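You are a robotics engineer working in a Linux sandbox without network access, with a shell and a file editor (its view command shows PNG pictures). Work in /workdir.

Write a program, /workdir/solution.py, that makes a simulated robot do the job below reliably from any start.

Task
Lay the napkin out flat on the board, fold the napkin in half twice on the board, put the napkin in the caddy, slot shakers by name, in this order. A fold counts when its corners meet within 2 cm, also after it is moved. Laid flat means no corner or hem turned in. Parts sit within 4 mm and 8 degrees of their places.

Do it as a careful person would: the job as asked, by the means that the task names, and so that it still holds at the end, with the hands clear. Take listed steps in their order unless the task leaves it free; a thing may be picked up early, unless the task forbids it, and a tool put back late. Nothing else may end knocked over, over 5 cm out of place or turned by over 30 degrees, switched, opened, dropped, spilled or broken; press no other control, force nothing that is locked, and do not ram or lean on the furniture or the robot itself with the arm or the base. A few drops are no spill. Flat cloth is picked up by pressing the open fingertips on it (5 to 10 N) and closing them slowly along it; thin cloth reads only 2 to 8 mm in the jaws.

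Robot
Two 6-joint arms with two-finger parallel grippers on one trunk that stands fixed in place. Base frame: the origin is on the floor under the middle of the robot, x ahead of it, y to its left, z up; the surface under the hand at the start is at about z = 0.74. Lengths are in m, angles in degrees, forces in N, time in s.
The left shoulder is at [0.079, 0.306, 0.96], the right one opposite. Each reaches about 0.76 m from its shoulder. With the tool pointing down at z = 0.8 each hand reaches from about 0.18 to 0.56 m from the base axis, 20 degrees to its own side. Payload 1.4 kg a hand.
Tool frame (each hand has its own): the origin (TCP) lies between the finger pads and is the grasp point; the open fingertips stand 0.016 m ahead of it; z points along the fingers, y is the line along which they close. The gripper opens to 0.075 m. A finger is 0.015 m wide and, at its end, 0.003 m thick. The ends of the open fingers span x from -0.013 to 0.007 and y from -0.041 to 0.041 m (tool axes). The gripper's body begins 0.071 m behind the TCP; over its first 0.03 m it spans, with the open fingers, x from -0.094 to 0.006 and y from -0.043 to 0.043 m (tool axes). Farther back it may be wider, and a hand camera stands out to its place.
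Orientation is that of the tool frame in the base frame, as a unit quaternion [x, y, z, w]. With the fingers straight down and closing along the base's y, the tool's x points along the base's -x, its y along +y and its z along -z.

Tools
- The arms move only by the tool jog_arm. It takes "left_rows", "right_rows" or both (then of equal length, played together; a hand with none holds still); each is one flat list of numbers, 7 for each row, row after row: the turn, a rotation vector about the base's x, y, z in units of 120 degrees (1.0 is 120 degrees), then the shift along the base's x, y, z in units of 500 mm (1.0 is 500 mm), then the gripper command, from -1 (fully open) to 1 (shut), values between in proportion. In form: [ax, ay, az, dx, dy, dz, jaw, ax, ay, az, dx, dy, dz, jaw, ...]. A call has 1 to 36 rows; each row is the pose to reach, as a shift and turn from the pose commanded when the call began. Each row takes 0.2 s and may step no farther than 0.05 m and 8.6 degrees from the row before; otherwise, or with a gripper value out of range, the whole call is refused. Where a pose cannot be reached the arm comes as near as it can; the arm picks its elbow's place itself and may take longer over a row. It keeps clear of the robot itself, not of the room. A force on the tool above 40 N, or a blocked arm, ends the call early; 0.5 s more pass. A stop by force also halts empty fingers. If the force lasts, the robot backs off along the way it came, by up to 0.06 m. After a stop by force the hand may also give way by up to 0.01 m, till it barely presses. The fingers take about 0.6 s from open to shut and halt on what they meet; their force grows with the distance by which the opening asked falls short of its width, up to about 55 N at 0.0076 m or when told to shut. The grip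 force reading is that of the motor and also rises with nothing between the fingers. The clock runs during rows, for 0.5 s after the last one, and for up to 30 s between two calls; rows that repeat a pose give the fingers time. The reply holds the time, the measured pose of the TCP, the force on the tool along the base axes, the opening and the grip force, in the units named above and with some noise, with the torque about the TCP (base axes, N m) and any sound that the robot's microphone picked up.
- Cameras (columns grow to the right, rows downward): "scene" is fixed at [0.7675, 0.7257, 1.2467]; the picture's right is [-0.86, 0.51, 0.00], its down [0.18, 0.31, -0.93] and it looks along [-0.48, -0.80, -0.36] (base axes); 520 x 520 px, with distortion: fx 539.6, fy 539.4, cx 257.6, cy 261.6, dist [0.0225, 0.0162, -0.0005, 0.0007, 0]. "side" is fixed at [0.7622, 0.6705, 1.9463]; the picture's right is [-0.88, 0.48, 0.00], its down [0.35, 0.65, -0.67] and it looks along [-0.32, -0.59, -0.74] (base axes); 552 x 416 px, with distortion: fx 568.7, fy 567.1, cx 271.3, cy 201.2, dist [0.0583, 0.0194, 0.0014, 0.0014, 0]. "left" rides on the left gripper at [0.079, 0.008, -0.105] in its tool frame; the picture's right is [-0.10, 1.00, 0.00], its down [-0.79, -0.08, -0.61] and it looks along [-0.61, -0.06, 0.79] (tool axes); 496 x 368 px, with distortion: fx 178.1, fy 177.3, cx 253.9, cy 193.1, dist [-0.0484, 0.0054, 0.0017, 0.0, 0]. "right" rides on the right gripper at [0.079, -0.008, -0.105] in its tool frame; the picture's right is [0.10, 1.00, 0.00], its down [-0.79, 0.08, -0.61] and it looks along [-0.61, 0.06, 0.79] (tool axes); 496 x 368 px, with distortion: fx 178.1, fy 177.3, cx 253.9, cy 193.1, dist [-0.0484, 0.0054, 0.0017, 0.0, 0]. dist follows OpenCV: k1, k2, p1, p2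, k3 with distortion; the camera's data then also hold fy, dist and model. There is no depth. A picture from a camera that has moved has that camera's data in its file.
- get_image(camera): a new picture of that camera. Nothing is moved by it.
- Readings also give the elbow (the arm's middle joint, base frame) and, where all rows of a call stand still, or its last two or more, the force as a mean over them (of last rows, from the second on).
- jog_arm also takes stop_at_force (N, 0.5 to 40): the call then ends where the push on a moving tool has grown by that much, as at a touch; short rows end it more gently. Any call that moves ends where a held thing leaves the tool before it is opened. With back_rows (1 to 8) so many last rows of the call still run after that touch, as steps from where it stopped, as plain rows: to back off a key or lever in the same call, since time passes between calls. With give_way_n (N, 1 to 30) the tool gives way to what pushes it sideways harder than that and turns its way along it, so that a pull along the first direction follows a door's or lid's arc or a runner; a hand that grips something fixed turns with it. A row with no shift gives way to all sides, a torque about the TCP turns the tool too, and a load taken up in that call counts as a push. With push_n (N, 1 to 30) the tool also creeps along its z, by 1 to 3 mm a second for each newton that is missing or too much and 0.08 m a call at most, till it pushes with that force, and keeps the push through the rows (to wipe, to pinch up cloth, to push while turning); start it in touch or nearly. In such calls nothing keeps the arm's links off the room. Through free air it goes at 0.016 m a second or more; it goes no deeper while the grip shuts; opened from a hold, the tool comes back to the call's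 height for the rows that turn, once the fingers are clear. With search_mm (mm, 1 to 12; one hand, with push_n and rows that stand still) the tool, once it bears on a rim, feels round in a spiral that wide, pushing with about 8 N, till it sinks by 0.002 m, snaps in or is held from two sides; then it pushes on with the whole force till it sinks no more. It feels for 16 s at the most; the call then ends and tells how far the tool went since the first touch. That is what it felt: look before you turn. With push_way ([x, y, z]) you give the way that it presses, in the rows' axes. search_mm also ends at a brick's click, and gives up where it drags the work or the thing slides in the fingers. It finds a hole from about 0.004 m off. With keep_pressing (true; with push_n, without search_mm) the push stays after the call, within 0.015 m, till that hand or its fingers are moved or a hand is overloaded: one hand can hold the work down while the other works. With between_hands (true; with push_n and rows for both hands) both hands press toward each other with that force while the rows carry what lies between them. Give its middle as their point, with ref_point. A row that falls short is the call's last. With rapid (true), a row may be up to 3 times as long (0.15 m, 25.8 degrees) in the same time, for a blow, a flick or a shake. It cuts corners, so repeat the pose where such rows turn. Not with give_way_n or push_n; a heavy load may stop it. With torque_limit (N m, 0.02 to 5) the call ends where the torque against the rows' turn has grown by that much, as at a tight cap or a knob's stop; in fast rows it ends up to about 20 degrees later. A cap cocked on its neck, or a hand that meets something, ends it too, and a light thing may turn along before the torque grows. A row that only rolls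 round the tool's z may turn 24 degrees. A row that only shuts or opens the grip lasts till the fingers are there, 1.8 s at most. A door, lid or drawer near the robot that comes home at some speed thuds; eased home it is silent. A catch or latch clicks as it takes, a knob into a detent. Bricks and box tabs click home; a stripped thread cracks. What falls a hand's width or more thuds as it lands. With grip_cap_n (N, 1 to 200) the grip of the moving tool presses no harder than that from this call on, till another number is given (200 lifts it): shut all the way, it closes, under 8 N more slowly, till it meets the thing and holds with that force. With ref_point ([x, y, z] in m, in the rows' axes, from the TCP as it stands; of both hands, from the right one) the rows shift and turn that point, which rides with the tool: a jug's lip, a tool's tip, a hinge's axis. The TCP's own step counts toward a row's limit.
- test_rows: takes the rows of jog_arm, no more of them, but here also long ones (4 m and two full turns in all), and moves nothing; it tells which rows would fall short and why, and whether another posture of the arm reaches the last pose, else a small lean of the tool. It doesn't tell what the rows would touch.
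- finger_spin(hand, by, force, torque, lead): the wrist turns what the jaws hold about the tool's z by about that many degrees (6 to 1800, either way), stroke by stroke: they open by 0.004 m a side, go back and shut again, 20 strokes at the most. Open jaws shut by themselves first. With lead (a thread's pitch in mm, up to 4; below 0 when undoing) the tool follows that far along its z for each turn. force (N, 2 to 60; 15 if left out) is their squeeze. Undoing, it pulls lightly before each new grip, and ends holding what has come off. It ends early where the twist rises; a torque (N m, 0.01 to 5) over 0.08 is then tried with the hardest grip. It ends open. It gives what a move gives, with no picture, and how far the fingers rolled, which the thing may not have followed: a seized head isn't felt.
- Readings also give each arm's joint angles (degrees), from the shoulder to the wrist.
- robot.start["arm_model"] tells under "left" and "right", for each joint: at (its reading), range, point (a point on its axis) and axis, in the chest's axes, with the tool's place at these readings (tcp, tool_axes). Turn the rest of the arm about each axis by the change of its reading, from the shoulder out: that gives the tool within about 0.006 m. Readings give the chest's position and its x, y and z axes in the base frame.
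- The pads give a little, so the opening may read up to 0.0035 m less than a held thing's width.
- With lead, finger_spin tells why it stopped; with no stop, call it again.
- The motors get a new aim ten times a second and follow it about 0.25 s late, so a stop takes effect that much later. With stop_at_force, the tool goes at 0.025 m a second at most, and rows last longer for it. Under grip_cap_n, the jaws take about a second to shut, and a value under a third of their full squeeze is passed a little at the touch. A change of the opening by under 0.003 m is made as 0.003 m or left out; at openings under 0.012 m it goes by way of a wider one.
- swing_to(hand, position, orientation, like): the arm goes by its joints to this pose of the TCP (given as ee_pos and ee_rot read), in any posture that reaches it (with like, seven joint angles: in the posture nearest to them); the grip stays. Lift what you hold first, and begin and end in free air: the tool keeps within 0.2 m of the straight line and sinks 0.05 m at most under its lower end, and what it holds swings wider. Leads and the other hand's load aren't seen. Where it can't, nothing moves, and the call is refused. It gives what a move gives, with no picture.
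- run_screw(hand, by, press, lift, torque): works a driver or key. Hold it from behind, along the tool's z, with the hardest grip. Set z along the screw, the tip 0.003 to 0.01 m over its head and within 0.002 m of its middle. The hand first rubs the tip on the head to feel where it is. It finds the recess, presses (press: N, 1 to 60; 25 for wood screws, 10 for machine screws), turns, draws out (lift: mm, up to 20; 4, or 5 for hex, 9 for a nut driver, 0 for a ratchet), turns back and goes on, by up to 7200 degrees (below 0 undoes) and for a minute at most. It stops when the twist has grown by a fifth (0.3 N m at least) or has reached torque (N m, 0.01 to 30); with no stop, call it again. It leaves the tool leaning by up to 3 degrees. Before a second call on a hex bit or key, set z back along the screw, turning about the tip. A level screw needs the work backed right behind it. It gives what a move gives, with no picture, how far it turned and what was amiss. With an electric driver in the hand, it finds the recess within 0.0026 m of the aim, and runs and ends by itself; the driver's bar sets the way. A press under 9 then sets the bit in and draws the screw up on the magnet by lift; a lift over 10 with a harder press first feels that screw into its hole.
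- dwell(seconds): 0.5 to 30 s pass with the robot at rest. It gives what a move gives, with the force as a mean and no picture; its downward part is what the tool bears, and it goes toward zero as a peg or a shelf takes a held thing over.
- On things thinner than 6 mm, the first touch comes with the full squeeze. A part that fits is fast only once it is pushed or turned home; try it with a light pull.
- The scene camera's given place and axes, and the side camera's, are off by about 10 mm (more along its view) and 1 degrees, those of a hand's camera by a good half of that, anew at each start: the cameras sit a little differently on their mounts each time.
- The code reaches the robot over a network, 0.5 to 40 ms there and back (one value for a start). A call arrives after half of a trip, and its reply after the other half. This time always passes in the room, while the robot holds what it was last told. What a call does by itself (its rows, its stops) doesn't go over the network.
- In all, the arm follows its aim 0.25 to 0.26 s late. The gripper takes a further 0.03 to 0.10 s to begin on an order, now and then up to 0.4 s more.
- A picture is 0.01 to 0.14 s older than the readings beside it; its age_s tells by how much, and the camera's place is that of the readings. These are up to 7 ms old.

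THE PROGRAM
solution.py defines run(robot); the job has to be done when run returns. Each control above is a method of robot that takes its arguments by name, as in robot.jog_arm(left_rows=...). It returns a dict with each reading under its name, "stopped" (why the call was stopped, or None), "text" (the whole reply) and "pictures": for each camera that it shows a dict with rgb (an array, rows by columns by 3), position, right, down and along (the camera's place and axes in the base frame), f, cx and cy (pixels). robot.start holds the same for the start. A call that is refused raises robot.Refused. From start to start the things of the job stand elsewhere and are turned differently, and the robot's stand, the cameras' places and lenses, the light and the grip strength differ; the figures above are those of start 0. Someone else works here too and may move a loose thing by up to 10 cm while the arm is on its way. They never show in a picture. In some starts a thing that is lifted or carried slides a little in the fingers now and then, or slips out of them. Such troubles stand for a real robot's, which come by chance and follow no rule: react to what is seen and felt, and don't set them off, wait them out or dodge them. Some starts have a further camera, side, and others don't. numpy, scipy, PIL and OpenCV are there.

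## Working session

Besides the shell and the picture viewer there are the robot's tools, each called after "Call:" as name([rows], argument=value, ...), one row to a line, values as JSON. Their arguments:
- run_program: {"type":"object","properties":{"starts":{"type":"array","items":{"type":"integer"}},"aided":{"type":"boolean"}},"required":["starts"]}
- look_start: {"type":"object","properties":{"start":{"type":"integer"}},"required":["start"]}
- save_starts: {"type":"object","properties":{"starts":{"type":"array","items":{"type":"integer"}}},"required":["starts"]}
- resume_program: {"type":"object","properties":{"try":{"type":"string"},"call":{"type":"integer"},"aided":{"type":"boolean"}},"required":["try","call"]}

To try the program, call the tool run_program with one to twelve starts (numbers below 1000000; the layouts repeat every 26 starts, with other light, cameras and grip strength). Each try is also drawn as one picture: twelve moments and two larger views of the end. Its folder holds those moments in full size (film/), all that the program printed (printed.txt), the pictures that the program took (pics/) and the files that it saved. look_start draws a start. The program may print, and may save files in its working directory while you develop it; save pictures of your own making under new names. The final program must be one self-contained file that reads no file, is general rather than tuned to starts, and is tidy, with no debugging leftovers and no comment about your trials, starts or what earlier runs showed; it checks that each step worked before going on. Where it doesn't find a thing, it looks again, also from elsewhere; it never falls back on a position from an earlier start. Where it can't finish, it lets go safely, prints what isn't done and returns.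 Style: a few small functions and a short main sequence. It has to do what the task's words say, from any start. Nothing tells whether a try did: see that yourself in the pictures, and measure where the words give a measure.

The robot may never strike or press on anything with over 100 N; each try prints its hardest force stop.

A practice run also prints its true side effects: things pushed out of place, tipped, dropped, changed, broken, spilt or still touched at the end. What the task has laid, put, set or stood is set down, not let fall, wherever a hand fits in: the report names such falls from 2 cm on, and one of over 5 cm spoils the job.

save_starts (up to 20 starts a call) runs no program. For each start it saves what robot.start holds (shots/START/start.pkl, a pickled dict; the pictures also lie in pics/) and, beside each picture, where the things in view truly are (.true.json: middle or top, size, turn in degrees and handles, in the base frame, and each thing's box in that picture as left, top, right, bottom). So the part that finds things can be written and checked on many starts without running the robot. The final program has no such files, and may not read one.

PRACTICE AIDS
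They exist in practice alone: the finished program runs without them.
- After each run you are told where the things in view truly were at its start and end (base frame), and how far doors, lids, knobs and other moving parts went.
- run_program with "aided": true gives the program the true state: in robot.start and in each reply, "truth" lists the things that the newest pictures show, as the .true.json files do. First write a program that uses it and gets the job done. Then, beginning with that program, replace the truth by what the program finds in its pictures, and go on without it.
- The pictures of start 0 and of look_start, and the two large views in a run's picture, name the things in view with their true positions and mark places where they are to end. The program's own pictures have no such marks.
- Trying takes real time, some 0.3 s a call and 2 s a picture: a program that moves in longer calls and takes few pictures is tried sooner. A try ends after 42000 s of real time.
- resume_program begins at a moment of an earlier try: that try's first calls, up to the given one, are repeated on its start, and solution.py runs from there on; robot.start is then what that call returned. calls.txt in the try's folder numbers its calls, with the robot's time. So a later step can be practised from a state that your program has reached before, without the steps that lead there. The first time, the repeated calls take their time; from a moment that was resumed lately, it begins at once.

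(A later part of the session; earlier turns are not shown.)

```bash
cd /workdir; cat dev/debug.py exp/common.py exp/cloth.py exp/e3.py exp/e4.py
```

```text
# ---- development only
import pickle, os, time, sys, traceback
np.set_printoptions(suppress=True, linewidth=200, precision=3)
class Spy:
    def __init__(s, robot):
        s.r, s.start, s.Refused, s.n = robot, robot.start, robot.Refused, 0
        s.truth = robot.start.get("truth"); s.calls = []; s.t = 0; s.boards = [t for t in s.truth or [] if t["name"] == "board"]
    def __getattr__(s, name):
        def call(**kw):
            r = getattr(s.r, name)(**kw); s.n += 1; s.t = r.get("t", s.t)
            if r.get("truth"): s.truth = r["truth"]
            s.boards = s.boards or [t for t in s.truth or [] if t["name"] == "board"]
            if r.get("stopped"): log("STOPPED", r["stopped"])
            for k in r:
                if "reach" in k or "short" in k: log(k, r[k])
            s.calls.append((name, kw, {k: v for k, v in r.items() if k != "pictures"}))
            return r
        return call
SPY = [None]
def log(*a):
    with open("log.txt", "a") as f: print("[%d %.0fs]" % (SPY[0].n, SPY[0].t), *a, file=f)
def truth(name, key="centre"):
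    v = np.array([t[key] for t in SPY[0].truth if t["name"] == name and key in t][0])
    if RIG and key in ("centre", "top", "own_corners", "corners"):
        b = [t for t in SPY[0].boards if "yaw" in t][0]
        v = apply(RIG[0].world.frame("board") @ np.linalg.inv(pose([*b.get("top", b.get("centre"))[:2], TABLE_Z], turn(np.radians(b["yaw"] + 90) * UP))), v)
    return v
RIG = []
def snap(tag, cams=("scene",)):
    for c in cams:
        if c in ("side",) and c not in SIDE: continue
        im = SPY[0].get_image(camera=c)["pictures"][c]["rgb"]
        cv2.imwrite("s%03d_%s_%s.png" % (SPY[0].n, tag, c), im[..., ::-1])
    t = [t for t in SPY[0].truth or [] if t["name"] == "napkin"]
    if t: log("snap", tag, t[0]["own_corners"], {k: v for k, v in t[0].items() if k not in ("own_corners", "corners", "name")})
SIDE = ["side"]
def keep(tag, obj):
    pickle.dump(obj.__dict__ if isinstance(obj, View) else obj, open("k%03d_%s.pkl" % (SPY[0].n, tag), "wb"))
def checkpoint(rig, **extra):
    pickle.dump(({k: v for k, v in rig.__dict__.items() if k not in ("robot", "world")}, rig.world.state, rig.world.covariance, extra), open("cp%03d.pkl" % SPY[0].n, "wb"))
    log("checkpoint")
def restore(robot, path, start):
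    class R0: pass
    r0 = R0(); r0.start = pickle.load(open("/workdir/shots/%d/start.pkl" % start, "rb"))
    rig = Rig(r0); d, rig.world.state, rig.world.covariance, extra = pickle.load(open(path, "rb"))
    rig.__dict__.update(d); rig.robot = robot
    RIG[:] = [rig]
    if 'left_ee_pos' in robot.start: rig.reading = robot.start
    return rig, extra
def run(robot):
    SPY[0] = Spy(robot)
    try: experiment(SPY[0])
    except Exception: log(traceback.format_exc())
    finally: pickle.dump(SPY[0].calls, open("calls.pkl", "wb"))

def view_pose(rig, hand, point, heading, height=0.99):
    "hand pose whose camera sees `point` in the upper half of its picture"
    for tilt in range(0, 40, 5):
        for z in (height, height - 0.03, height - 0.06):
            T = tool_pose(at_height(point, z), heading, tilt, held=np.zeros(3))
            ray = T[:3, :3] @ unit([-0.3, 0, 0.95]); c = apply(T, CAMERA_PLACE)
            T = shifted(T, at_height(point, BOARD_Z) - (c + ray * (BOARD_Z - c[2]) / ray[2]))
            if rig.reaches(hand, T): return T
def park_pose(rig, hand):
    return tool_pose(np.array([0.27, side_of(hand) * 0.42, 0.98]), side_of(hand) * 10)
def survey(rig):
    w = rig.world
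    w.reset("board", truth("board", "top")); w.reset("caddy", truth("caddy", "top") + [0.036, 0, 0])
    for hand in HANDS:
        B = w.frame("board")[:3, 3]; views = []
        for k, (dh, z) in enumerate(((0, 0.99), (-45, 0.93), (45, 0.97), (0, 0.9))):
            T = view_pose(rig, hand, B, rig.bearing(hand, B) + dh, z)
            if T is None: log("no view", hand, dh); continue
            rig.go({hand: T, other(hand): park_pose(rig, other(hand))})
            views.append(rig.look(hand, rough=k < 2))
            if k == 1: log("fingers", w.register_fingers(hand, views[0], views[0].tool_in_camera, np.max([v.rgb.max(2) for v in views], 0)))
            log(hand, views[-1].edge_counts)
        rig.go({hand: shifted(rig.tool(hand), 0.06 * UP)})
    log("state", w.state[40:], truth("board", "top")); RIG[:] = [rig]
def reach_pose(rig, hand, point, heading=None, tilt0=0):
    heading = rig.bearing(hand, point) if heading is None else heading
    for tilt in range(tilt0, 45, 3):
        T = tool_pose(point, heading, tilt)
        if rig.reaches(hand, T) and rig.reaches(hand, shifted(T, 0.04 * UP)): return T
    log("unreachable", hand, point); return T
def pinch(rig, targets, opening=0.04, force=7):
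    for h in targets: rig.openings[h] = opening
    rig.go({h: shifted(T, 0.07 * UP) for h, T in targets.items()})
    rig.go({h: shifted(T, 0.012 * UP) for h, T in targets.items()}, 0.1)
    rig.settle({h: shifted(T, 0.012 * UP) for h, T in targets.items()})
    for h in targets:
        rig.grip({h: opening}, rows=6, push_n=force, push_way=[0, 0, -1])
        log("touch", h, rig.tip(h), apply(targets[h], TIP), rig.reading[h + "_contact_force"])
        rig.grip({h: 0.0}, rows=int(opening / 0.004), wait=1, push_n=force, push_way=[0, 0, -1])
        log("shut", h, rig.tip(h), rig.gap(h), rig.reading[h + "_finger_force"], rig.reading[h + "_contact_force"])
def carry_pose(rig, hand, point, heading=None, tilt0=0):
    heading = rig.bearing(hand, point) if heading is None else heading
    for tilt in range(tilt0, 80, 4):
        T = tool_pose(np.asarray(point, float), heading, tilt)
        if rig.reaches(hand, T): return T
    log("unreachable carry", hand, point); return T
def carry(rig, paths, headings, speed=0.1, tilt0=0):
    rig.go({h: [tool_pose(p, headings[h], tilt0[h] if isinstance(tilt0, dict) else tilt0) for p in np.reshape(path, (-1, 3))] for h, path in paths.items()}, speed)

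def overview(rig, tag, hand="right"):
    B = rig.world.frame("board")[:3, 3]
    rig.openings[hand] = 0.0
    rig.go({hand: view_pose(rig, hand, B, 0.0), other(hand): park_pose(rig, other(hand))})
    v = rig.look(hand); g = Grid(B, (0.44, 0.44), 0.001); rgb, seen = g.picture(v, BOARD_Z + 0.001)
    im = np.clip(rgb * seen[..., None], 0, 255).astype(np.uint8)[..., ::-1].copy()
    if SPY[0].truth:
        for c in truth("napkin", "own_corners"): cv2.circle(im, tuple(int(k) for k in g.cell(c)[::-1]), 4, (0, 255, 0), 1)
    cv2.imwrite("s%03d_%s.png" % (SPY[0].n, tag), im[::-1, ::-1]); snap(tag, ())
    return v

def close_up(rig, hand, point, tag, heading=None):
    heading = rig.bearing(hand, point) if heading is None else heading
    rig.openings[hand] = FULL_OPENING
    rig.go({hand: tool_pose(at_height(point, BOARD_Z + 0.045) + 0.015 * direction(heading), heading)})
    v = rig.look(hand); im = np.clip(v.rgb, 0, 255).astype(np.uint8)[..., ::-1].copy()
    im = cv2.resize(im, None, fx=3, fy=3, interpolation=cv2.INTER_CUBIC)
    for u in v.project(truth("napkin", "own_corners")): cv2.circle(im, tuple(int(k) for k in (u + .5) * 3), 4, (0, 255, 0), 1)
    u = np.clip((v.project(point) * 3).astype(int), 200, 900)
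    cv2.imwrite("s%03d_%s.png" % (SPY[0].n, tag), im[u[1] - 200:u[1] + 200, u[0] - 200:u[0] + 200])
def pinch2(rig, grasps, bite=0.03, force=7, tilt0=0):
    "grasps: hand -> (place of the inner finger, direction to the outer finger, heading)"
    T = {h: reach_pose(rig, h, at_height(p + out * bite / 2, BOARD_Z), hd, tilt0) for h, (p, out, hd) in grasps.items()}
    for h in T: rig.openings[h] = bite
    rig.go({h: [shifted(T[h], 0.07 * UP), shifted(T[h], 0.03 * UP)] for h in T})
    rig.go({h: shifted(T[h], 0.012 * UP) for h in T}, 0.1)
    rig.settle({h: shifted(T[h], 0.012 * UP) for h in T})
    rig.grip({h: bite for h in T}, rows=6, push_n=force, push_way=[0, 0, -1])
    log("touch", [((rig.tip(h) - apply(T[h], TIP)) * 1000).round(), rig.reading[h + "_contact_force"][2]] if len(T) == 1 else [((rig.tip(h) - apply(T[h], TIP)) * 1000).round() for h in T], "tilt", [round(np.degrees(np.arccos(-T[h][2, 2]))) for h in T])
    ops = list(np.arange(bite, 0.0119, -0.0045)) + [0, 0]
    rig.jog({h: [(np.r_[-grasps[h][1] * (bite - o) / 2, 0, 0, 0], o) for o in ops] for h in T}, push_n=force, push_way=[0, 0, -1])
    log("shut", [(h, ((rig.tip(h) - at_height(grasps[h][0], BOARD_Z)) * 1000).round(), rig.gap(h), rig.reading[h + "_finger_force"]) for h in T])
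def release(rig, outs, bite=0.04):
    rig.jog({h: [(np.r_[out * o / 2, 0, 0, 0], o) for o in (0.014, bite * 0.6, bite, bite)] for h, out in outs.items()})
    snap("open", ())
    rig.go({h: shifted(rig.tool(h), 0.08 * UP) for h in outs}, 0.1)
X, Y = np.eye(3)[:2]
X, Y = np.eye(3)[:2]
START = int(os.getcwd().split("start")[-1].split("_")[0]) if "start" in os.getcwd() else 0
def state(rig, tag, cams=()):
    for c in cams or ("scene",):
        im = SPY[0].get_image(camera=c)["pictures"][c]["rgb"]
        if cams: cv2.imwrite("s%03d_%s_%s.png" % (SPY[0].n, tag, c), im[..., ::-1])
    C = truth("napkin", "own_corners"); B = truth("board", "top")
    d = lambda i, j: int(round(1000 * np.linalg.norm(C[i] - C[j])))
    log("@" + tag, ((C - B) * 1000).round().astype(int).tolist(), "sides", [d(0, 1), d(1, 2), d(2, 3), d(3, 0)], "diag", [d(0, 2), d(1, 3)],
        "open", truth("napkin", "lies_open"), "top", int(1000 * (truth("napkin", "top_z") - BOARD_Z)))
    return C
def pinch3(rig, grasps, bite=0.035, force=7, tilt0=0, z=BOARD_Z, step=0.0044):
    "grasps: hand -> (middle, heading, drift while closing)"
    T = {h: reach_pose(rig, h, at_height(p, z), hd, tilt0[h] if isinstance(tilt0, dict) else tilt0) for h, (p, hd, _) in grasps.items()}
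    bites = bite if isinstance(bite, dict) else {h: bite for h in T}; bite = max(bites.values())
    for h in T: rig.openings[h] = bites[h]
    rig.go({h: [shifted(T[h], 0.08 * UP), shifted(T[h], 0.03 * UP)] for h in T})
    rig.go({h: shifted(T[h], 0.012 * UP) for h in T}, 0.1)
    rig.settle({h: shifted(T[h], 0.012 * UP) for h in T})
    rig.grip(bites, rows=7, push_n=force, push_way=[0, 0, -1])
    touch = {h: ((rig.tip(h) - apply(T[h], TIP)) * 1000).round() for h in T}
    ops = list(np.linspace(bite, 0, int(bite / step) + 1)) + [0, 0, 0]
    rig.jog({h: [(np.r_[grasps[h][2] * (1 - o / bite), 0, 0, 0], min(o, bites[h])) for o in ops] for h in T}, push_n=force, push_way=[0, 0, -1])
    shut = {h: ((rig.tip(h) - apply(T[h], TIP) - grasps[h][2]) * 1000).round() for h in T}
    g0 = {h: (rig.gap(h), rig.reading[h + "_finger_force"]) for h in T}
    rig.go({h: shifted(rig.tool(h), 0.015 * UP) for h in T}, 0.05)
    for h in T: log("pinch", h, "tilt", round(np.degrees(np.arccos(-T[h][2, 2]))), "touch", touch[h], "shut", shut[h], g0[h], "then", rig.gap(h), rig.reading[h + "_finger_force"])
    return all(rig.gap(h) > 0.0003 for h in T)
def let_go(rig, drifts, bite=0.035, press=0):
    ops = [0, 0.013] + list(np.linspace(0.013, bite, 5)[1:]) + [bite]
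    opt = dict(push_n=press, push_way=[0, 0, -1]) if press else {}
    if press: rig.grip({h: 0 for h in drifts}, rows=5, **opt)
    rig.jog({h: [(np.r_[d * o / bite, 0, 0, 0], o) for o in ops] for h, d in drifts.items()}, **opt)
    rig.go({h: shifted(rig.tool(h), 0.08 * UP) for h in drifts}, 0.1)
def park(rig):
    rig.go({h: park_pose(rig, h) for h in HANDS})
def lay(rig, B, w, way, H, end, top=1.075):
    "way +1: away from the robot"
    x0 = -way * 0.185
    carry(rig, {h: [[B[0] + 0.3 * x0, B[1] + side_of(h) * w, top]] for h in HANDS}, H, 0.15)
    carry(rig, {h: [[B[0] + x0, B[1] + side_of(h) * w, top]] for h in HANDS}, H)
    state(rig, "hang", ("scene",))
    pts = ((x0 + way * 0.02, 1.04), (x0 + way * 0.09, 0.98), (end - way * 0.09, 0.83), (end - way * 0.02, 0.785), (end, 0.77))
    carry(rig, {h: [[B[0] + x, B[1] + side_of(h) * w, z] for x, z in pts] for h in HANDS}, H)
def resumed(robot, run, k):
    import glob
    return restore(robot, sorted(glob.glob("/workdir/runs/%s_start%d/cp*.pkl" % (run, START)))[k], START)[0]
def top_view(rig, tag, point=None, hand="right"):
    B = rig.world.frame("board")[:3, 3]; point = B if point is None else point
    rig.openings[hand] = 0.0
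    rig.go({hand: view_pose(rig, hand, point, 0.0, 0.96), other(hand): park_pose(rig, other(hand))})
    v = rig.look(hand); g = Grid(point, (0.36, 0.36), 0.0008); rgb, seen = g.picture(v, BOARD_Z + 0.002)
    im = np.clip(rgb * seen[..., None], 0, 255).astype(np.uint8)[..., ::-1].copy()
    for c in truth("napkin", "own_corners"): cv2.circle(im, tuple(int(k) for k in g.cell(c)[::-1]), 4, (0, 255, 0), 1)
    cv2.imwrite("s%03d_%s_top.png" % (SPY[0].n, tag), im[::-1, ::-1]); keep(tag, v)
    return v
def variant():
    L = open("/workdir/tmp/queue.txt").read().split("\n"); open("/workdir/tmp/queue.txt", "w").write("\n".join(L[1:]))
    log("variant", L[0]); return eval("dict(" + L[0] + ")")
def spread(C):
    return int(1000 * max(np.linalg.norm(a - b) for a in C for b in C))

def truth_now(rig):
    SPY[0].get_image(camera="scene"); return truth("napkin", "own_corners")
def experiment(robot):
    V = [0, 3, 4, 7, 8, 10, 16, 20, 21, 22, 24, 25].index(START)
    rig = Rig(robot); survey(rig); park(rig)
    B = truth("board", "top"); C = state(rig, "start"); M = truth("napkin")
    P = {"right": C[0], "left": C[1]}; out = {h: side_of(h) * Y for h in HANDS}
    ok = pinch3(rig, {h: (p + 0.032 * unit(M - p), rig.bearing(h, p), 0 * X) for h, p in P.items()}, 0.05)
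    if not ok: return state(rig, "failed", ("left", "right"))
    lay(rig, B, 0.12, 1, {h: -side_of(h) * 10 for h in HANDS}, 0.125)
    let_go(rig, {h: 0.02 * out[h] for h in HANDS}, 0.05, press=4 * (V % 2))
    overview(rig, "flat1"); C = state(rig, "flat1"); park(rig); checkpoint(rig)
    N = {"right": C[3], "left": C[2]}; H = {h: 0 for h in HANDS}; b = 0.035
    ok = pinch3(rig, {h: (N[h] + 0.014 * X - (0.006 + b / 2) * out[h], 0, -b / 2 * out[h]) for h in HANDS}, b)
    if not ok: return state(rig, "failed", ("left", "right"))
    lay(rig, B, 0.112, -1, H, -0.155)
    let_go(rig, {h: b / 2 * out[h] for h in HANDS}, b, press=4 * (V // 2 % 2))
    overview(rig, "flat2"); C = state(rig, "flat2"); park(rig); checkpoint(rig)
    F = {"right": C[0], "left": C[1]}; N = {"right": C[3], "left": C[2]}; s = 1
    if V >= 6: F, N, s = N, F, -1
    ok = pinch3(rig, {h: (F[h] - s * 0.014 * X - (0.006 + b / 2) * out[h], 0, -b / 2 * out[h]) for h in HANDS}, b)
    if not ok: return state(rig, "failed", ("left", "right"))
    a = {h: at_height(rig.tip(h), BOARD_Z) for h in HANDS}; e = {h: at_height(N[h] + s * 0.005 * X - (0.006 + b) * out[h], BOARD_Z + 0.012) for h in HANDS}
    arc = lambda L: {h: [a[h] + (e[h] - a[h]) * k + UP * z for k, z in L] for h in HANDS}
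    carry(rig, arc(((0.05, 0.035), (0.25, 0.08), (0.5, 0.105))), H); state(rig, "mid", ("scene",))
    carry(rig, arc(((0.75, 0.075), (0.95, 0.025), (1, 0))), H); state(rig, "down", ("scene", "left")); log("tips", [((rig.tip(h) - B) * 1000).round() for h in HANDS])
    let_go(rig, {h: b / 2 * out[h] for h in HANDS}, b)
    overview(rig, "fold1"); state(rig, "fold1", ("scene",)); park(rig); checkpoint(rig)
def experiment(robot):
    rig = resumed(robot, "011", 1)
    C = state(rig, "flat2"); B = truth("board", "top"); b = 0.036
    out = {h: side_of(h) * Y for h in HANDS}; H = {h: -side_of(h) * 90 for h in HANDS}
    P = {"right": (C[0] + C[3]) / 2, "left": (C[1] + C[2]) / 2}
    ok = pinch3(rig, {h: (P[h] - 0.016 * out[h], H[h], 0 * X) for h in HANDS}, b)
    state(rig, "pinched", ("scene", "left"))
    if not ok: return
    a = {h: at_height(rig.tip(h), BOARD_Z) for h in HANDS}; w = np.linalg.norm(a["left"] - a["right"]) / 2
    carry(rig, {h: [a[h] + 0.17 * UP] for h in HANDS}, H); state(rig, "hang", ("scene",))
    s = 1
    path = lambda L: {h: [at_height(B, BOARD_Z + z) + s * x * X + w * out[h] for x, z in L] for h in HANDS}
    carry(rig, path(((-0.16, 0.17), (-0.14, 0.14), (-0.06, 0.085))), H); state(rig, "mid", ("scene",))
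    carry(rig, path(((0.01, 0.025), (0.04, 0.008))), H); state(rig, "down", ("scene",))
    let_go(rig, {h: 0 * X for h in HANDS}, 0.025)
    top_view(rig, "fold1"); C = state(rig, "fold1", ("scene",)); park(rig); checkpoint(rig)
    M = C.mean(0); M[0] = (M[0] + B[0] + s * 0.045) / 2; h = "right"
    ok = pinch3(rig, {h: (M, 0, 0 * X)}, 0.045); state(rig, "pinched", ("scene", "right"))
    if not ok: return
    H = {h: 0}; a = at_height(rig.tip(h), BOARD_Z)
    carry(rig, {h: [a + 0.17 * UP]}, H); state(rig, "hang", ("scene", "right"))
    path = lambda L: {h: [at_height(B, BOARD_Z + z) - y * Y for y, z in L]}
    carry(rig, path(((-0.13, 0.17), (-0.10, 0.135), (-0.02, 0.085))), H); state(rig, "mid", ("scene",))
    carry(rig, path(((0.04, 0.025), (0.08, 0.008))), H); state(rig, "down", ("scene",))
    let_go(rig, {h: 0 * X}, 0.025)
    top_view(rig, "fold2"); C = state(rig, "fold2", ("scene",)); park(rig); checkpoint(rig)
```

```bash
cd /workdir; cat exp/e9.py exp/e10.py exp/e11.py exp/e14.py exp/e15.py; cat tmp/crop.py; cat runs/015_start25/log.txt | cut -c1-250; ls runs/015_start25 runs/015_start25/film
```

```text
def experiment(robot):
    rig = resumed(robot, "015", 0); V = variant()
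    C = truth_now(rig); B = truth("board", "top")
    M = C.mean(0) + V["f"] * 0.16 * X; h = "right"
    ok = pinch3(rig, {h: (M, V.get("hd", 0), 0 * X)}, V.get("b", .075), V.get("n", 4), step=V.get("step", .0044), tilt0=V.get("t", 0)); state(rig, "pinched", ("right",))
    if not ok: return
    H = {h: 0}; a = at_height(rig.tip(h), BOARD_Z)
    carry(rig, {h: [a + 0.2 * UP]}, H); state(rig, "hang", ("right",))
    path = lambda L: {h: [at_height([a[0], B[1]], BOARD_Z + z) - y * Y for y, z in L]}
    carry(rig, path(((-0.18, 0.195), (-0.06, 0.145), (0.02, 0.09), (0.10, 0.03), (0.15, 0.012))), H)
    let_go(rig, {h: 0 * X}, 0.06)
    top_view(rig, "fold2", truth("napkin")); C = state(rig, "fold2"); log("SPREAD", spread(C)); park(rig); checkpoint(rig)
def truth_now(rig):
    SPY[0].get_image(camera="scene"); return truth("napkin", "own_corners")
def experiment(robot):
    rig = resumed(robot, "015", 0); V = variant()
    C = truth_now(rig); B = truth("board", "top"); E = C.mean(0); t = V.get("t", 33)
    if V["mode"] == 2:
        d, o = V["d"], V["o"]; b = d + o; H = {"right": 85, "left": -90}
        ok = pinch3(rig, {"left": (E + (d - o) / 2 * X, H["left"], b / 2 * X), "right": (E + (0.157 - (d - o) / 2) * X, H["right"], -b / 2 * X)}, b, 7, tilt0=t); state(rig, "pinched", ("left", "right"))
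        if not ok: return
        a = {h: at_height(rig.tip(h), BOARD_Z) for h in HANDS}; log(a)
        carry(rig, {h: [a[h] + 0.19 * UP] for h in HANDS}, H, tilt0=t); state(rig, "hang", ("scene", "right"))
        path = lambda L: {h: [at_height([a[h][0], B[1]], BOARD_Z + z) - y * Y for y, z in L] for h in HANDS}
        carry(rig, path(((-0.13, 0.18), (-0.09, 0.14), (-0.02, 0.09))), H, tilt0=t); state(rig, "mid", ("scene",))
        carry(rig, path(((0.05, 0.03), (0.09, 0.012))), H, tilt0=t)
        let_go(rig, {"left": -b / 2 * X, "right": b / 2 * X}, b)
    else:
        h = "right"; MR = (C[0] + C[3]) / 2 + 0.157 * X; b = 0.036
        ok = pinch3(rig, {h: (MR - 0.022 * X + 0.014 * Y, 90, 0 * X)}, b)
        if not ok: return
        a = at_height(rig.tip(h), BOARD_Z + 0.008); G = E + 0.078 * X; K = at_height(G + 0.05 * unit((G - a) * [1, 1, 0]), a[2]); K[0] += 0.04
        angles = np.linspace(0, -V.get("a", 90), 10)
        rig.go({h: [tool_pose(K + turn(np.radians(an) * UP) @ (a - K), 90 + an) for an in angles]}, 0.06); state(rig, "swung", ("scene",))
        let_go(rig, {h: 0 * X}, b); top_view(rig, "swung"); C = state(rig, "swung"); park(rig); checkpoint(rig); return
    top_view(rig, "fold2", truth("napkin")); C = state(rig, "fold2", ("scene",)); log("SPREAD", spread(C)); park(rig); checkpoint(rig)
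def truth_now(rig):
    SPY[0].get_image(camera="scene"); return truth("napkin", "own_corners")
def fold2(rig, V):
    C = truth_now(rig); B = truth("board", "top"); t = V.get("t", 27)
    u = unit((C[0] + C[1] - C[2] - C[3]) * [1, 1, 0]); v = np.cross(UP, u); E = C.mean(0); a = heading_of(v)
    H = {"right": a, "left": a - 180}
    ok = pinch3(rig, {"left": (E - V.get("i", 0.018) * v, H["left"], 0 * X), "right": (E - 0.135 * v, H["right"], 0 * X)}, {"left": 0.075, "right": V.get("b", 0.075)}, V.get("n", 5), tilt0=t); state(rig, "pinched", ("left", "right"))
    if not ok: return
    a = {h: at_height(rig.tip(h), BOARD_Z) for h in HANDS}; w = np.linalg.norm(a["left"] - a["right"]) / 2; y = (a["left"] + a["right"])[1] / 2
    log(w); w = V.get("w", w)
    H = {h: -side_of(h) * 90 for h in HANDS}
    path = lambda L: {h: [np.array([B[0] + x, y + side_of(h) * w, BOARD_Z + z]) for x, z in L] for h in HANDS}
    carry(rig, path(((0, 0.18),)), H, tilt0=t); state(rig, "hang", ("scene",))
    carry(rig, path(((0.07, 0.175), (0.04, 0.135), (-0.03, 0.085))), H, tilt0=t); state(rig, "mid", ("scene",))
    carry(rig, path(((-0.10, 0.03), (-0.14, 0.012))), H, tilt0=t)
    let_go(rig, {h: 0 * X for h in HANDS}, 0.06)
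    top_view(rig, "fold2", truth("napkin")); C = state(rig, "fold2", ("scene",)); log("SPREAD", spread(C)); park(rig); checkpoint(rig)
def experiment(robot):
    V = variant()
    if "run" in V: return fold2(resumed(robot, V["run"], 0), V)
    rig = resumed(robot, "011", 1)
    C = state(rig, "flat2"); B = truth("board", "top"); b = 0.036
    H = {"right": 15, "left": -28}; t = {"right": 24, "left": 36}
    ok = pinch3(rig, {"right": ((C[0] + C[1]) / 2 - 0.026 * X, H["right"], 0 * X), "left": ((C[2] + C[3]) / 2 + 0.016 * X, H["left"], 0 * X)}, b, tilt0=t)
    if not ok: return
    a = {h: at_height(rig.tip(h), BOARD_Z) for h in HANDS}; w = np.linalg.norm(a["left"] - a["right"]) / 2
    path = lambda L: {h: [at_height(B, BOARD_Z + z) - y * Y - side_of(h) * w * X - 0.015 * X for y, z in L] for h in HANDS}
    carry(rig, path(((0, 0.17),)), H, tilt0=t); state(rig, "hang", ("scene",))
    carry(rig, path(((-0.11, 0.17), (-0.09, 0.14), (-0.01, 0.085), (0.06, 0.025), (0.09, 0.008))), H, tilt0=t); state(rig, "down", ("scene",))
    let_go(rig, {h: 0 * X for h in HANDS}, 0.04)
    top_view(rig, "fold1"); C = state(rig, "fold1"); park(rig); checkpoint(rig)
    fold2(rig, V)
def fold2(rig, V):
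    C = truth_now(rig); B = truth("board", "top")
    u = unit((C[2] + C[1] - C[0] - C[3]) * [1, 1, 0]) * -1; v = np.cross(UP, u); E = C.mean(0); a = heading_of(v)
    H = {"right": a, "left": a - 180}; t = {"right": 38, "left": V.get("t", 14)}
    ok = pinch3(rig, {"right": (E - 0.138 * v, H["right"], 0 * X)}, V.get("b", 0.075), V.get("n", 5), tilt0=6); state(rig, "pinched", ("right",))
    if not ok: return
    carry(rig, {"right": [at_height(rig.tip("right"), BOARD_Z + 0.015)]}, H, tilt0=t); C = state(rig, "leaned", ("right",))
    o = rig.tip("right"); p = at_height(o + 0.12 * v, BOARD_Z)
    ok = pinch3(rig, {"left": (p, H["left"], 0 * X)}, 0.075, V.get("n", 5), tilt0=t); state(rig, "pinched", ("left",))
    if not ok: return
    w = V.get("w", 0.06); y = (o + p)[1] / 2
    H = {h: -side_of(h) * 90 for h in HANDS}; t = V.get("t2", {"right": 30, "left": 22})
    path = lambda L: {h: [np.array([B[0] + x, y + side_of(h) * w, BOARD_Z + z]) for x, z in L] for h in HANDS}
    carry(rig, path(((0, 0.19),)), H, tilt0=t); state(rig, "hang", ("scene", "left"))
    carry(rig, path(((0.07, 0.18), (0.04, 0.135), (-0.03, 0.085), (-0.10, 0.03), (-0.14, 0.012))), H, tilt0=t); state(rig, "down", ("scene",))
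    let_go(rig, {h: 0 * X for h in HANDS}, 0.06)
    park(rig); top_view(rig, "fold2", truth("napkin")); C = state(rig, "fold2", ("scene",)); log("SPREAD", spread(C)); park(rig); checkpoint(rig)
def experiment(robot):
    V = variant()
    if "run" in V: return fold2(resumed(robot, V["run"], 0), V)
    rig = resumed(robot, "011", 1)
    C = state(rig, "flat2"); B = truth("board", "top"); b = 0.036
    rig.go({"right": tool_pose(np.array([0.38, -0.3, 0.93]), -80)})
    ok = pinch3(rig, {"right": ((C[0] + C[3]) / 2 + 0.016 * Y, -90, 0 * X), "left": ((C[1] + C[2]) / 2 - 0.016 * Y, -90, 0 * X)}, b)
    if not ok: return
    a = {h: at_height(rig.tip(h), BOARD_Z) for h in HANDS}; w = np.linalg.norm(a["left"] - a["right"]) / 2
    H = {"right": 10, "left": -20}; t = {"right": 20, "left": 33}
    rig.go({h: [tool_pose(at_height(B, BOARD_Z + 0.18) + k * (0.09 * Y - 0.02 * X) + side_of(h) * w * direction(90 + 90 * k), -90 + k * (H[h] + 90), k * t[h]) for k in np.linspace(0, 1, 7)] for h in HANDS}, 0.1); state(rig, "hang", ("scene",))
    path = lambda L: {h: [at_height(B, BOARD_Z + z) - y * Y - side_of(h) * w * X - 0.02 * X for y, z in L] for h in HANDS}
    carry(rig, path(((-0.09, 0.14), (-0.01, 0.085), (0.06, 0.025), (0.09, 0.008))), H, tilt0=t); state(rig, "down", ("scene",))
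    let_go(rig, {h: 0 * X for h in HANDS}, 0.04); park(rig)
    top_view(rig, "fold1"); C = state(rig, "fold1"); park(rig); checkpoint(rig)
    fold2(rig, V)
def zoom(tag, h):
    im = SPY[0].get_image(camera=h)["pictures"][h]["rgb"][90:270, 160:340]
    cv2.imwrite("s%03d_%s.png" % (SPY[0].n, tag), im[..., ::-1])
def rolled(T, axis, deg):
    tip = apply(T, TIP); R = turn(np.radians(deg) * np.asarray(axis)) @ T[:3, :3]; return pose(tip - R @ TIP, R)
def edge_push(rig, h, hem, out, heading, d, o, roll, n):
    b = d + o; axis = np.cross(UP, out)
    T = rolled(reach_pose(rig, h, at_height(hem + (o - d) / 2 * out, BOARD_Z), heading), axis, roll); rig.openings[h] = b
    rig.go({h: [shifted(T, 0.08 * UP), shifted(T, 0.03 * UP)]}); rig.go({h: shifted(T, 0.014 * UP)}, 0.1); rig.settle({h: shifted(T, 0.014 * UP)})
    rig.grip({h: b}, rows=7, push_n=n, push_way=[0, 0, -1]); log("touch", ((rig.tip(h) - apply(T, TIP)) * 1000).round(), "roll", np.degrees(np.arcsin(rig.tool(h)[2, 1])).round(1))
    ops = list(np.linspace(b, 0, int(b / 0.004) + 1)) + [0, 0, 0]
    rig.jog({h: [(np.r_[-out * (b - o_) / 2, 0, 0, 0], o_) for o_ in ops]}, push_n=n, push_way=[0, 0, -1])
    log("shut", ((rig.tip(h) - at_height(hem - d * out, BOARD_Z)) * 1000).round(), rig.gap(h), "tilt", round(np.degrees(np.arccos(-T[2, 2]))))
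    rig.go({h: shifted(rig.tool(h), 0.02 * UP)}, 0.05); zoom("pinched", h)
def experiment(robot):
    rig = resumed(robot, "015", 0); V = variant()
    C = truth_now(rig); B = truth("board", "top"); h = "right"; d = V["d"]
    E = (C[1] + C[2]) / 2 + V["f"] * 0.16 * X; G = (C[0] + C[3]) / 2 + V["f"] * 0.16 * X
    edge_push(rig, h, E, Y, 0, d, V.get("o", 0.012), V.get("roll", 2.5), V.get("n", 9)); state(rig, "pinched")
    if rig.gap(h) < 0.0003: return
    L = 0.16 - d; mid = at_height((E + G) / 2, BOARD_Z); k = V.get("k", 0.8)
    P = lambda a: rolled(tool_pose(mid + L * np.cos(np.radians(a)) * Y + (0.012 + k * L * np.sin(np.radians(a))) * UP, 0), X, V.get("end", 40) * a / 180)
    rig.go({h: [P(a) for a in (20, 45, 70, 90)]}, 0.1); state(rig, "hang", ("scene", "right"))
    rig.go({h: [P(a) for a in (115, 140, 165, 180)]}, 0.1); state(rig, "down", ("scene",)); zoom("down", h)
    rig.jog({h: [(np.r_[-Y * s, 0, 0, 0], o) for s, o in ((0, 0.013), (0.01, 0.025), (0.025, 0.035), (0.04, 0.035), (0.055, 0.035), (0.07, 0.035))]}); zoom("open", h)
    rig.go({h: shifted(rig.tool(h), 0.08 * UP)}, 0.1)
    top_view(rig, "fold2", truth("napkin")); C = state(rig, "fold2", ("scene",)); log("SPREAD", spread(C)); park(rig); checkpoint(rig)
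import sys,glob,os,cv2,numpy as np
# usage: crop.py 'rundirglob' 'pat,pat' cols width : montage, scene pictures cropped round the napkin
d,pat,cols,w=sys.argv[1],sys.argv[2],int(sys.argv[3]),int(sys.argv[4]); ims=[]
for run in sorted(r for g in d.split(',') for r in glob.glob('/workdir/runs/'+g)):
  for f in sorted(f for p in pat.split(',') for f in glob.glob(f'{run}/{p}.png')):
    im=cv2.imread(f)
    if 'scene' in f or 'side' in f:
        g=im.astype(int); m=(g[...,2]>1.7*g[...,1])&(g[...,2]>70)&(abs(g[...,0]-g[...,1])<0.2*g[...,1])
        wh=(g.min(2)>0.6*g.max(2))&(g.max(2)>110); k=np.ones((7,7),np.uint8)
        m=cv2.dilate(m.astype(np.uint8),k)*wh; m=cv2.GaussianBlur(m.astype(np.float32),(0,0),25); y,x=np.unravel_index(m.argmax(),m.shape)
        r=100 if 'scene' in f else 80
        y=np.clip(y,r,im.shape[0]-r);x=np.clip(x,r,im.shape[1]-r); im=im[y-r:y+r,x-r:x+r]
    elif im.shape[1]==496: im=im[10:330,94:414]
    im=cv2.resize(im,(w,w),interpolation=cv2.INTER_CUBIC if im.shape[0]<w else cv2.INTER_AREA)
    cv2.putText(im,run.split('start')[-1]+' '+os.path.basename(f)[5:-4],(3,12),0,0.42,(0,255,255),1); ims.append(im)
while len(ims)%cols: ims.append(ims[0]*0)
cv2.imwrite('/workdir/tmp/m.png',np.vstack([np.hstack(ims[i:i+cols]) for i in range(0,len(ims),cols)]))
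[1 0s] @flat2 [[127, -176, 11], [150, 140, 1], [-163, 154, 1], [-172, -144, 1]] sides [317, 314, 298, 302] diag [440, 430] open 0.96 top 12
[9 118s] pinch left tilt 0 touch [ 2. -1.  2.] shut [ 3. -0.  1.] (0.0018, 50.8) then 0.0018 51.0
[9 118s] pinch right tilt 0 touch [-1. -0.  6.] shut [ 3. -1.  6.] (0.0018, 51.2) then 0.0018 51.0
[11 118s] @pinched [[117, -175, 11], [138, 141, 1], [-144, 160, 1], [-157, -151, 1]] sides [317, 284, 312, 275] diag [426, 415] open 0.89 top 17
[13 121s] @hang [[-25, -170, 12], [-18, 146, 11], [-21, 150, 1], [-51, -159, 15]] sides [316, 11, 310, 28] diag [320, 306] open 0.12 top 165
[15 124s] @mid [[-140, -152, 1], [-121, 160, 1], [-141, 165, 1], [-137, -151, 5]] sides [312, 21, 316, 5] diag [317, 311] open 0.32 top 103
[17 126s] @down [[-99, -159, 1], [-92, 160, 1], [-101, 162, 2], [-100, -154, 2]] sides [319, 9, 316, 5] diag [321, 314] open 0.51 top 21
[22 133s] @fold1 [[-97, -160, 1], [-95, 159, 1], [-103, 161, 2], [-98, -154, 1]] sides [319, 8, 315, 6] diag [321, 313] open 0.52 top 13
[23 136s] checkpoint
[29 147s] pinch right tilt 0 touch [0. 0. 6.] shut [1. 2. 6.] (0.0082, 50.3) then 0.0082 49.9
[31 147s] @pinched [[-96, -144, 1], [-97, 145, 1], [-105, 145, 2], [-98, -135, 2]] sides [289, 8, 280, 9] diag [289, 280] open 0.46 top 36
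[34 149s] @hang [[-48, -41, 1], [-78, 20, 1], [-91, -10, 1], [-56, -34, 1]] sides [68, 33, 42, 11] diag [53, 58] open 0.1 top 167
[36 153s] @mid [[-6, 113, 4], [-43, 148, 1], [-38, 105, 1], [-38, 98, 1]] sides [51, 43, 7, 35] diag [33, 50] open 0.2 top 105
[38 155s] @down [[-41, 76, 1], [-72, 74, 5], [-75, 42, 1], [-46, 44, 1]] sides [31, 32, 29, 32] diag [48, 40] open 0.24 top 31
[43 165s] @fold2 [[-41, 74, 1], [-74, 73, 4], [-75, 39, 1], [-46, 43, 1]] sides [33, 34, 29, 31] diag [49, 41] open 0.25 top 25
[44 168s] checkpoint
runs/015_start25:
calls.pkl
calls.txt
cp023.pkl
cp044.pkl
film
film.png
k021_fold1.pkl
k042_fold2.pkl
log.txt
pics
printed.txt
s010_pinched_scene.png
s011_pinched_left.png
s013_hang_scene.png
s015_mid_scene.png
s017_down_scene.png
s021_fold1_top.png
s022_fold1_scene.png
s030_pinched_scene.png
s031_pinched_right.png
s033_hang_scene.png
s034_hang_right.png
s036_mid_scene.png
s038_down_scene.png
s042_fold2_top.png
s043_fold2_scene.png
solution.py

runs/015_start25/film:
00_101s.png
01_104s.png
02_118s.png
03_118s.png
04_124s.png
05_126s.png
06_141s.png
07_147s.png
08_153s.png
09_155s.png
10_165s.png
11_168s.png
```

View /workdir/start0/pics/000_side.png

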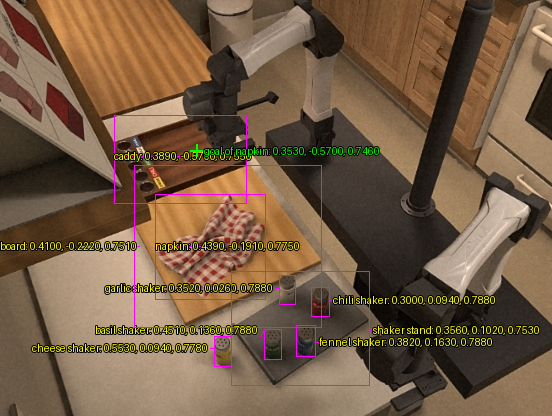

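```bash
cd /workdir; python3 - <<'E'
import cv2,glob,numpy as np,json
ims=[]
for s in (0,3,5,9,14,19):
    for c in ('scene',):
        im=cv2.imread(f'shots/{s}/pics/000_{c}.png')
        if im is None: print(glob.glob(f'shots/{s}/pics/*')); continue
        ims.append(cv2.resize(im,(440,440)))
cv2.imwrite('tmp/m.png',np.vstack([np.hstack(ims[:3]),np.hstack(ims[3:])]))
print(open(glob.glob('shots/0/pics/*side*true.json')[0]).read()[:3500])
E
```

```text
{"time_s": 0.0, "things": [{"name": "napkin", "centre": [0.439, -0.191, 0.775], "corners": [[0.301, -0.18, 0.771], [0.346, -0.326, 0.787], [0.583, -0.25, 0.775], [0.532, -0.058, 0.763]], "top_z": 0.815, "own_corners": [[0.583, -0.25, 0.775], [0.532, -0.058, 0.763], [0.321, -0.192, 0.763], [0.35, -0.325, 0.763]], "lies_open": 0.45, "box": [155, 194, 265, 299]}, {"name": "board", "top": [0.41, -0.222, 0.762], "size": [0.4, 0.38], "yaw": -89.0}, {"name": "caddy", "top": [0.353, -0.57, 0.746], "size": [0.246, 0.243], "yaw": -90.0}, {"name": "cheese shaker", "centre": [0.553, 0.094, 0.778], "size": [0.036, 0.036, 0.076], "yaw": 83.0, "tilt": 0, "foot_top_z": [0.74, 0.816], "box": [214, 336, 231, 366]}, {"name": "chili shaker", "centre": [0.3, 0.094, 0.788], "size": [0.036, 0.036, 0.076], "yaw": 155.0, "tilt": 0, "foot_top_z": [0.75, 0.826], "box": [311, 287, 329, 316]}, {"name": "basil shaker", "centre": [0.451, 0.136, 0.788], "size": [0.036, 0.036, 0.076], "yaw": 156.0, "tilt": 0, "foot_top_z": [0.75, 0.826], "box": [264, 329, 281, 359]}, {"name": "garlic shaker", "centre": [0.352, 0.026, 0.788], "size": [0.036, 0.036, 0.076], "yaw": -140.0, "tilt": 0, "foot_top_z": [0.75, 0.826], "box": [279, 275, 295, 304]}, {"name": "fennel shaker", "centre": [0.382, 0.163, 0.788], "size": [0.036, 0.036, 0.076], "yaw": 89.0, "tilt": 0, "foot_top_z":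 [0.75, 0.826], "box": [296, 325, 315, 356]}, {"name": "board", "centre": [0.41, -0.222, 0.751], "size": [0.4, 0.38, 0.022], "yaw": -89.0, "tilt": 0, "foot_top_z": [0.74, 0.762], "box": [134, 165, 321, 327]}, {"name": "caddy", "centre": [0.389, -0.57, 0.755], "size": [0.26, 0.33, 0.03], "yaw": -90.0, "tilt": 0, "foot_top_z": [0.74, 0.77], "box": [114, 115, 246, 203]}, {"name": "shaker stand", "centre": [0.356, 0.102, 0.753], "size": [0.17, 0.28, 0.026], "yaw": -83.0, "tilt": 0, "foot_top_z": [0.74, 0.766], "box": [231, 271, 369, 385]}]}
```

View /workdir/tmp/m.png

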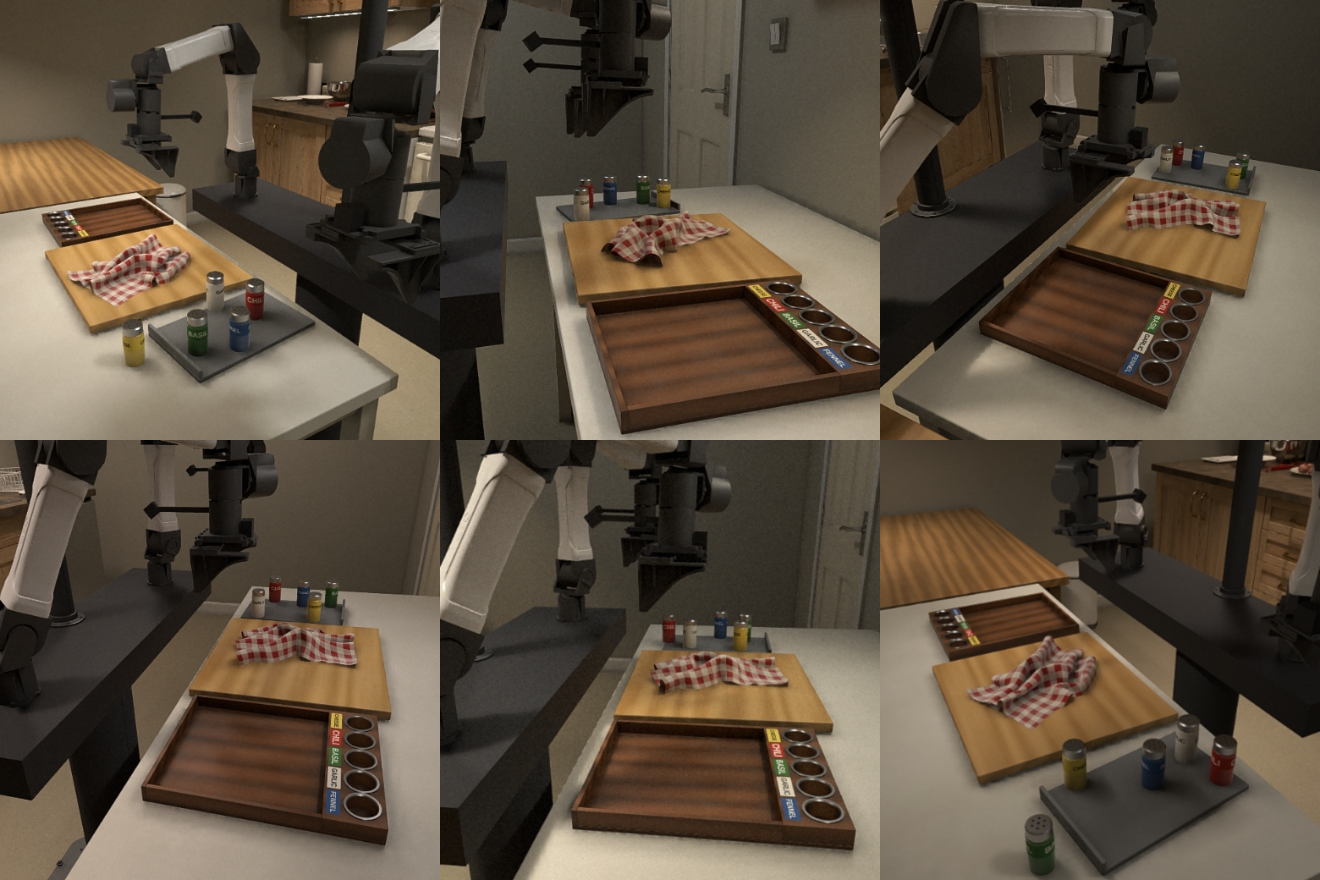

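```bash
cd /workdir; python3 - <<'E'
import cv2,glob,numpy as np,json
fs=sorted(glob.glob('shots/*/pics/000_side.png'),key=lambda f:int(f.split('/')[1]))
print([f.split('/')[1] for f in fs])
ims=[cv2.resize(cv2.imread(f),(440,330)) for f in fs[:9]]
cv2.imwrite('tmp/m.png',np.vstack([np.hstack(ims[i:i+3]) for i in (0,3,6)]))
E
```

```text
['0', '1', '2', '3', '4', '5', '6', '7', '8', '9', '10', '11', '12', '13', '14', '15', '16', '17', '18', '19', '20', '21', '22', '23', '24', '25']
```

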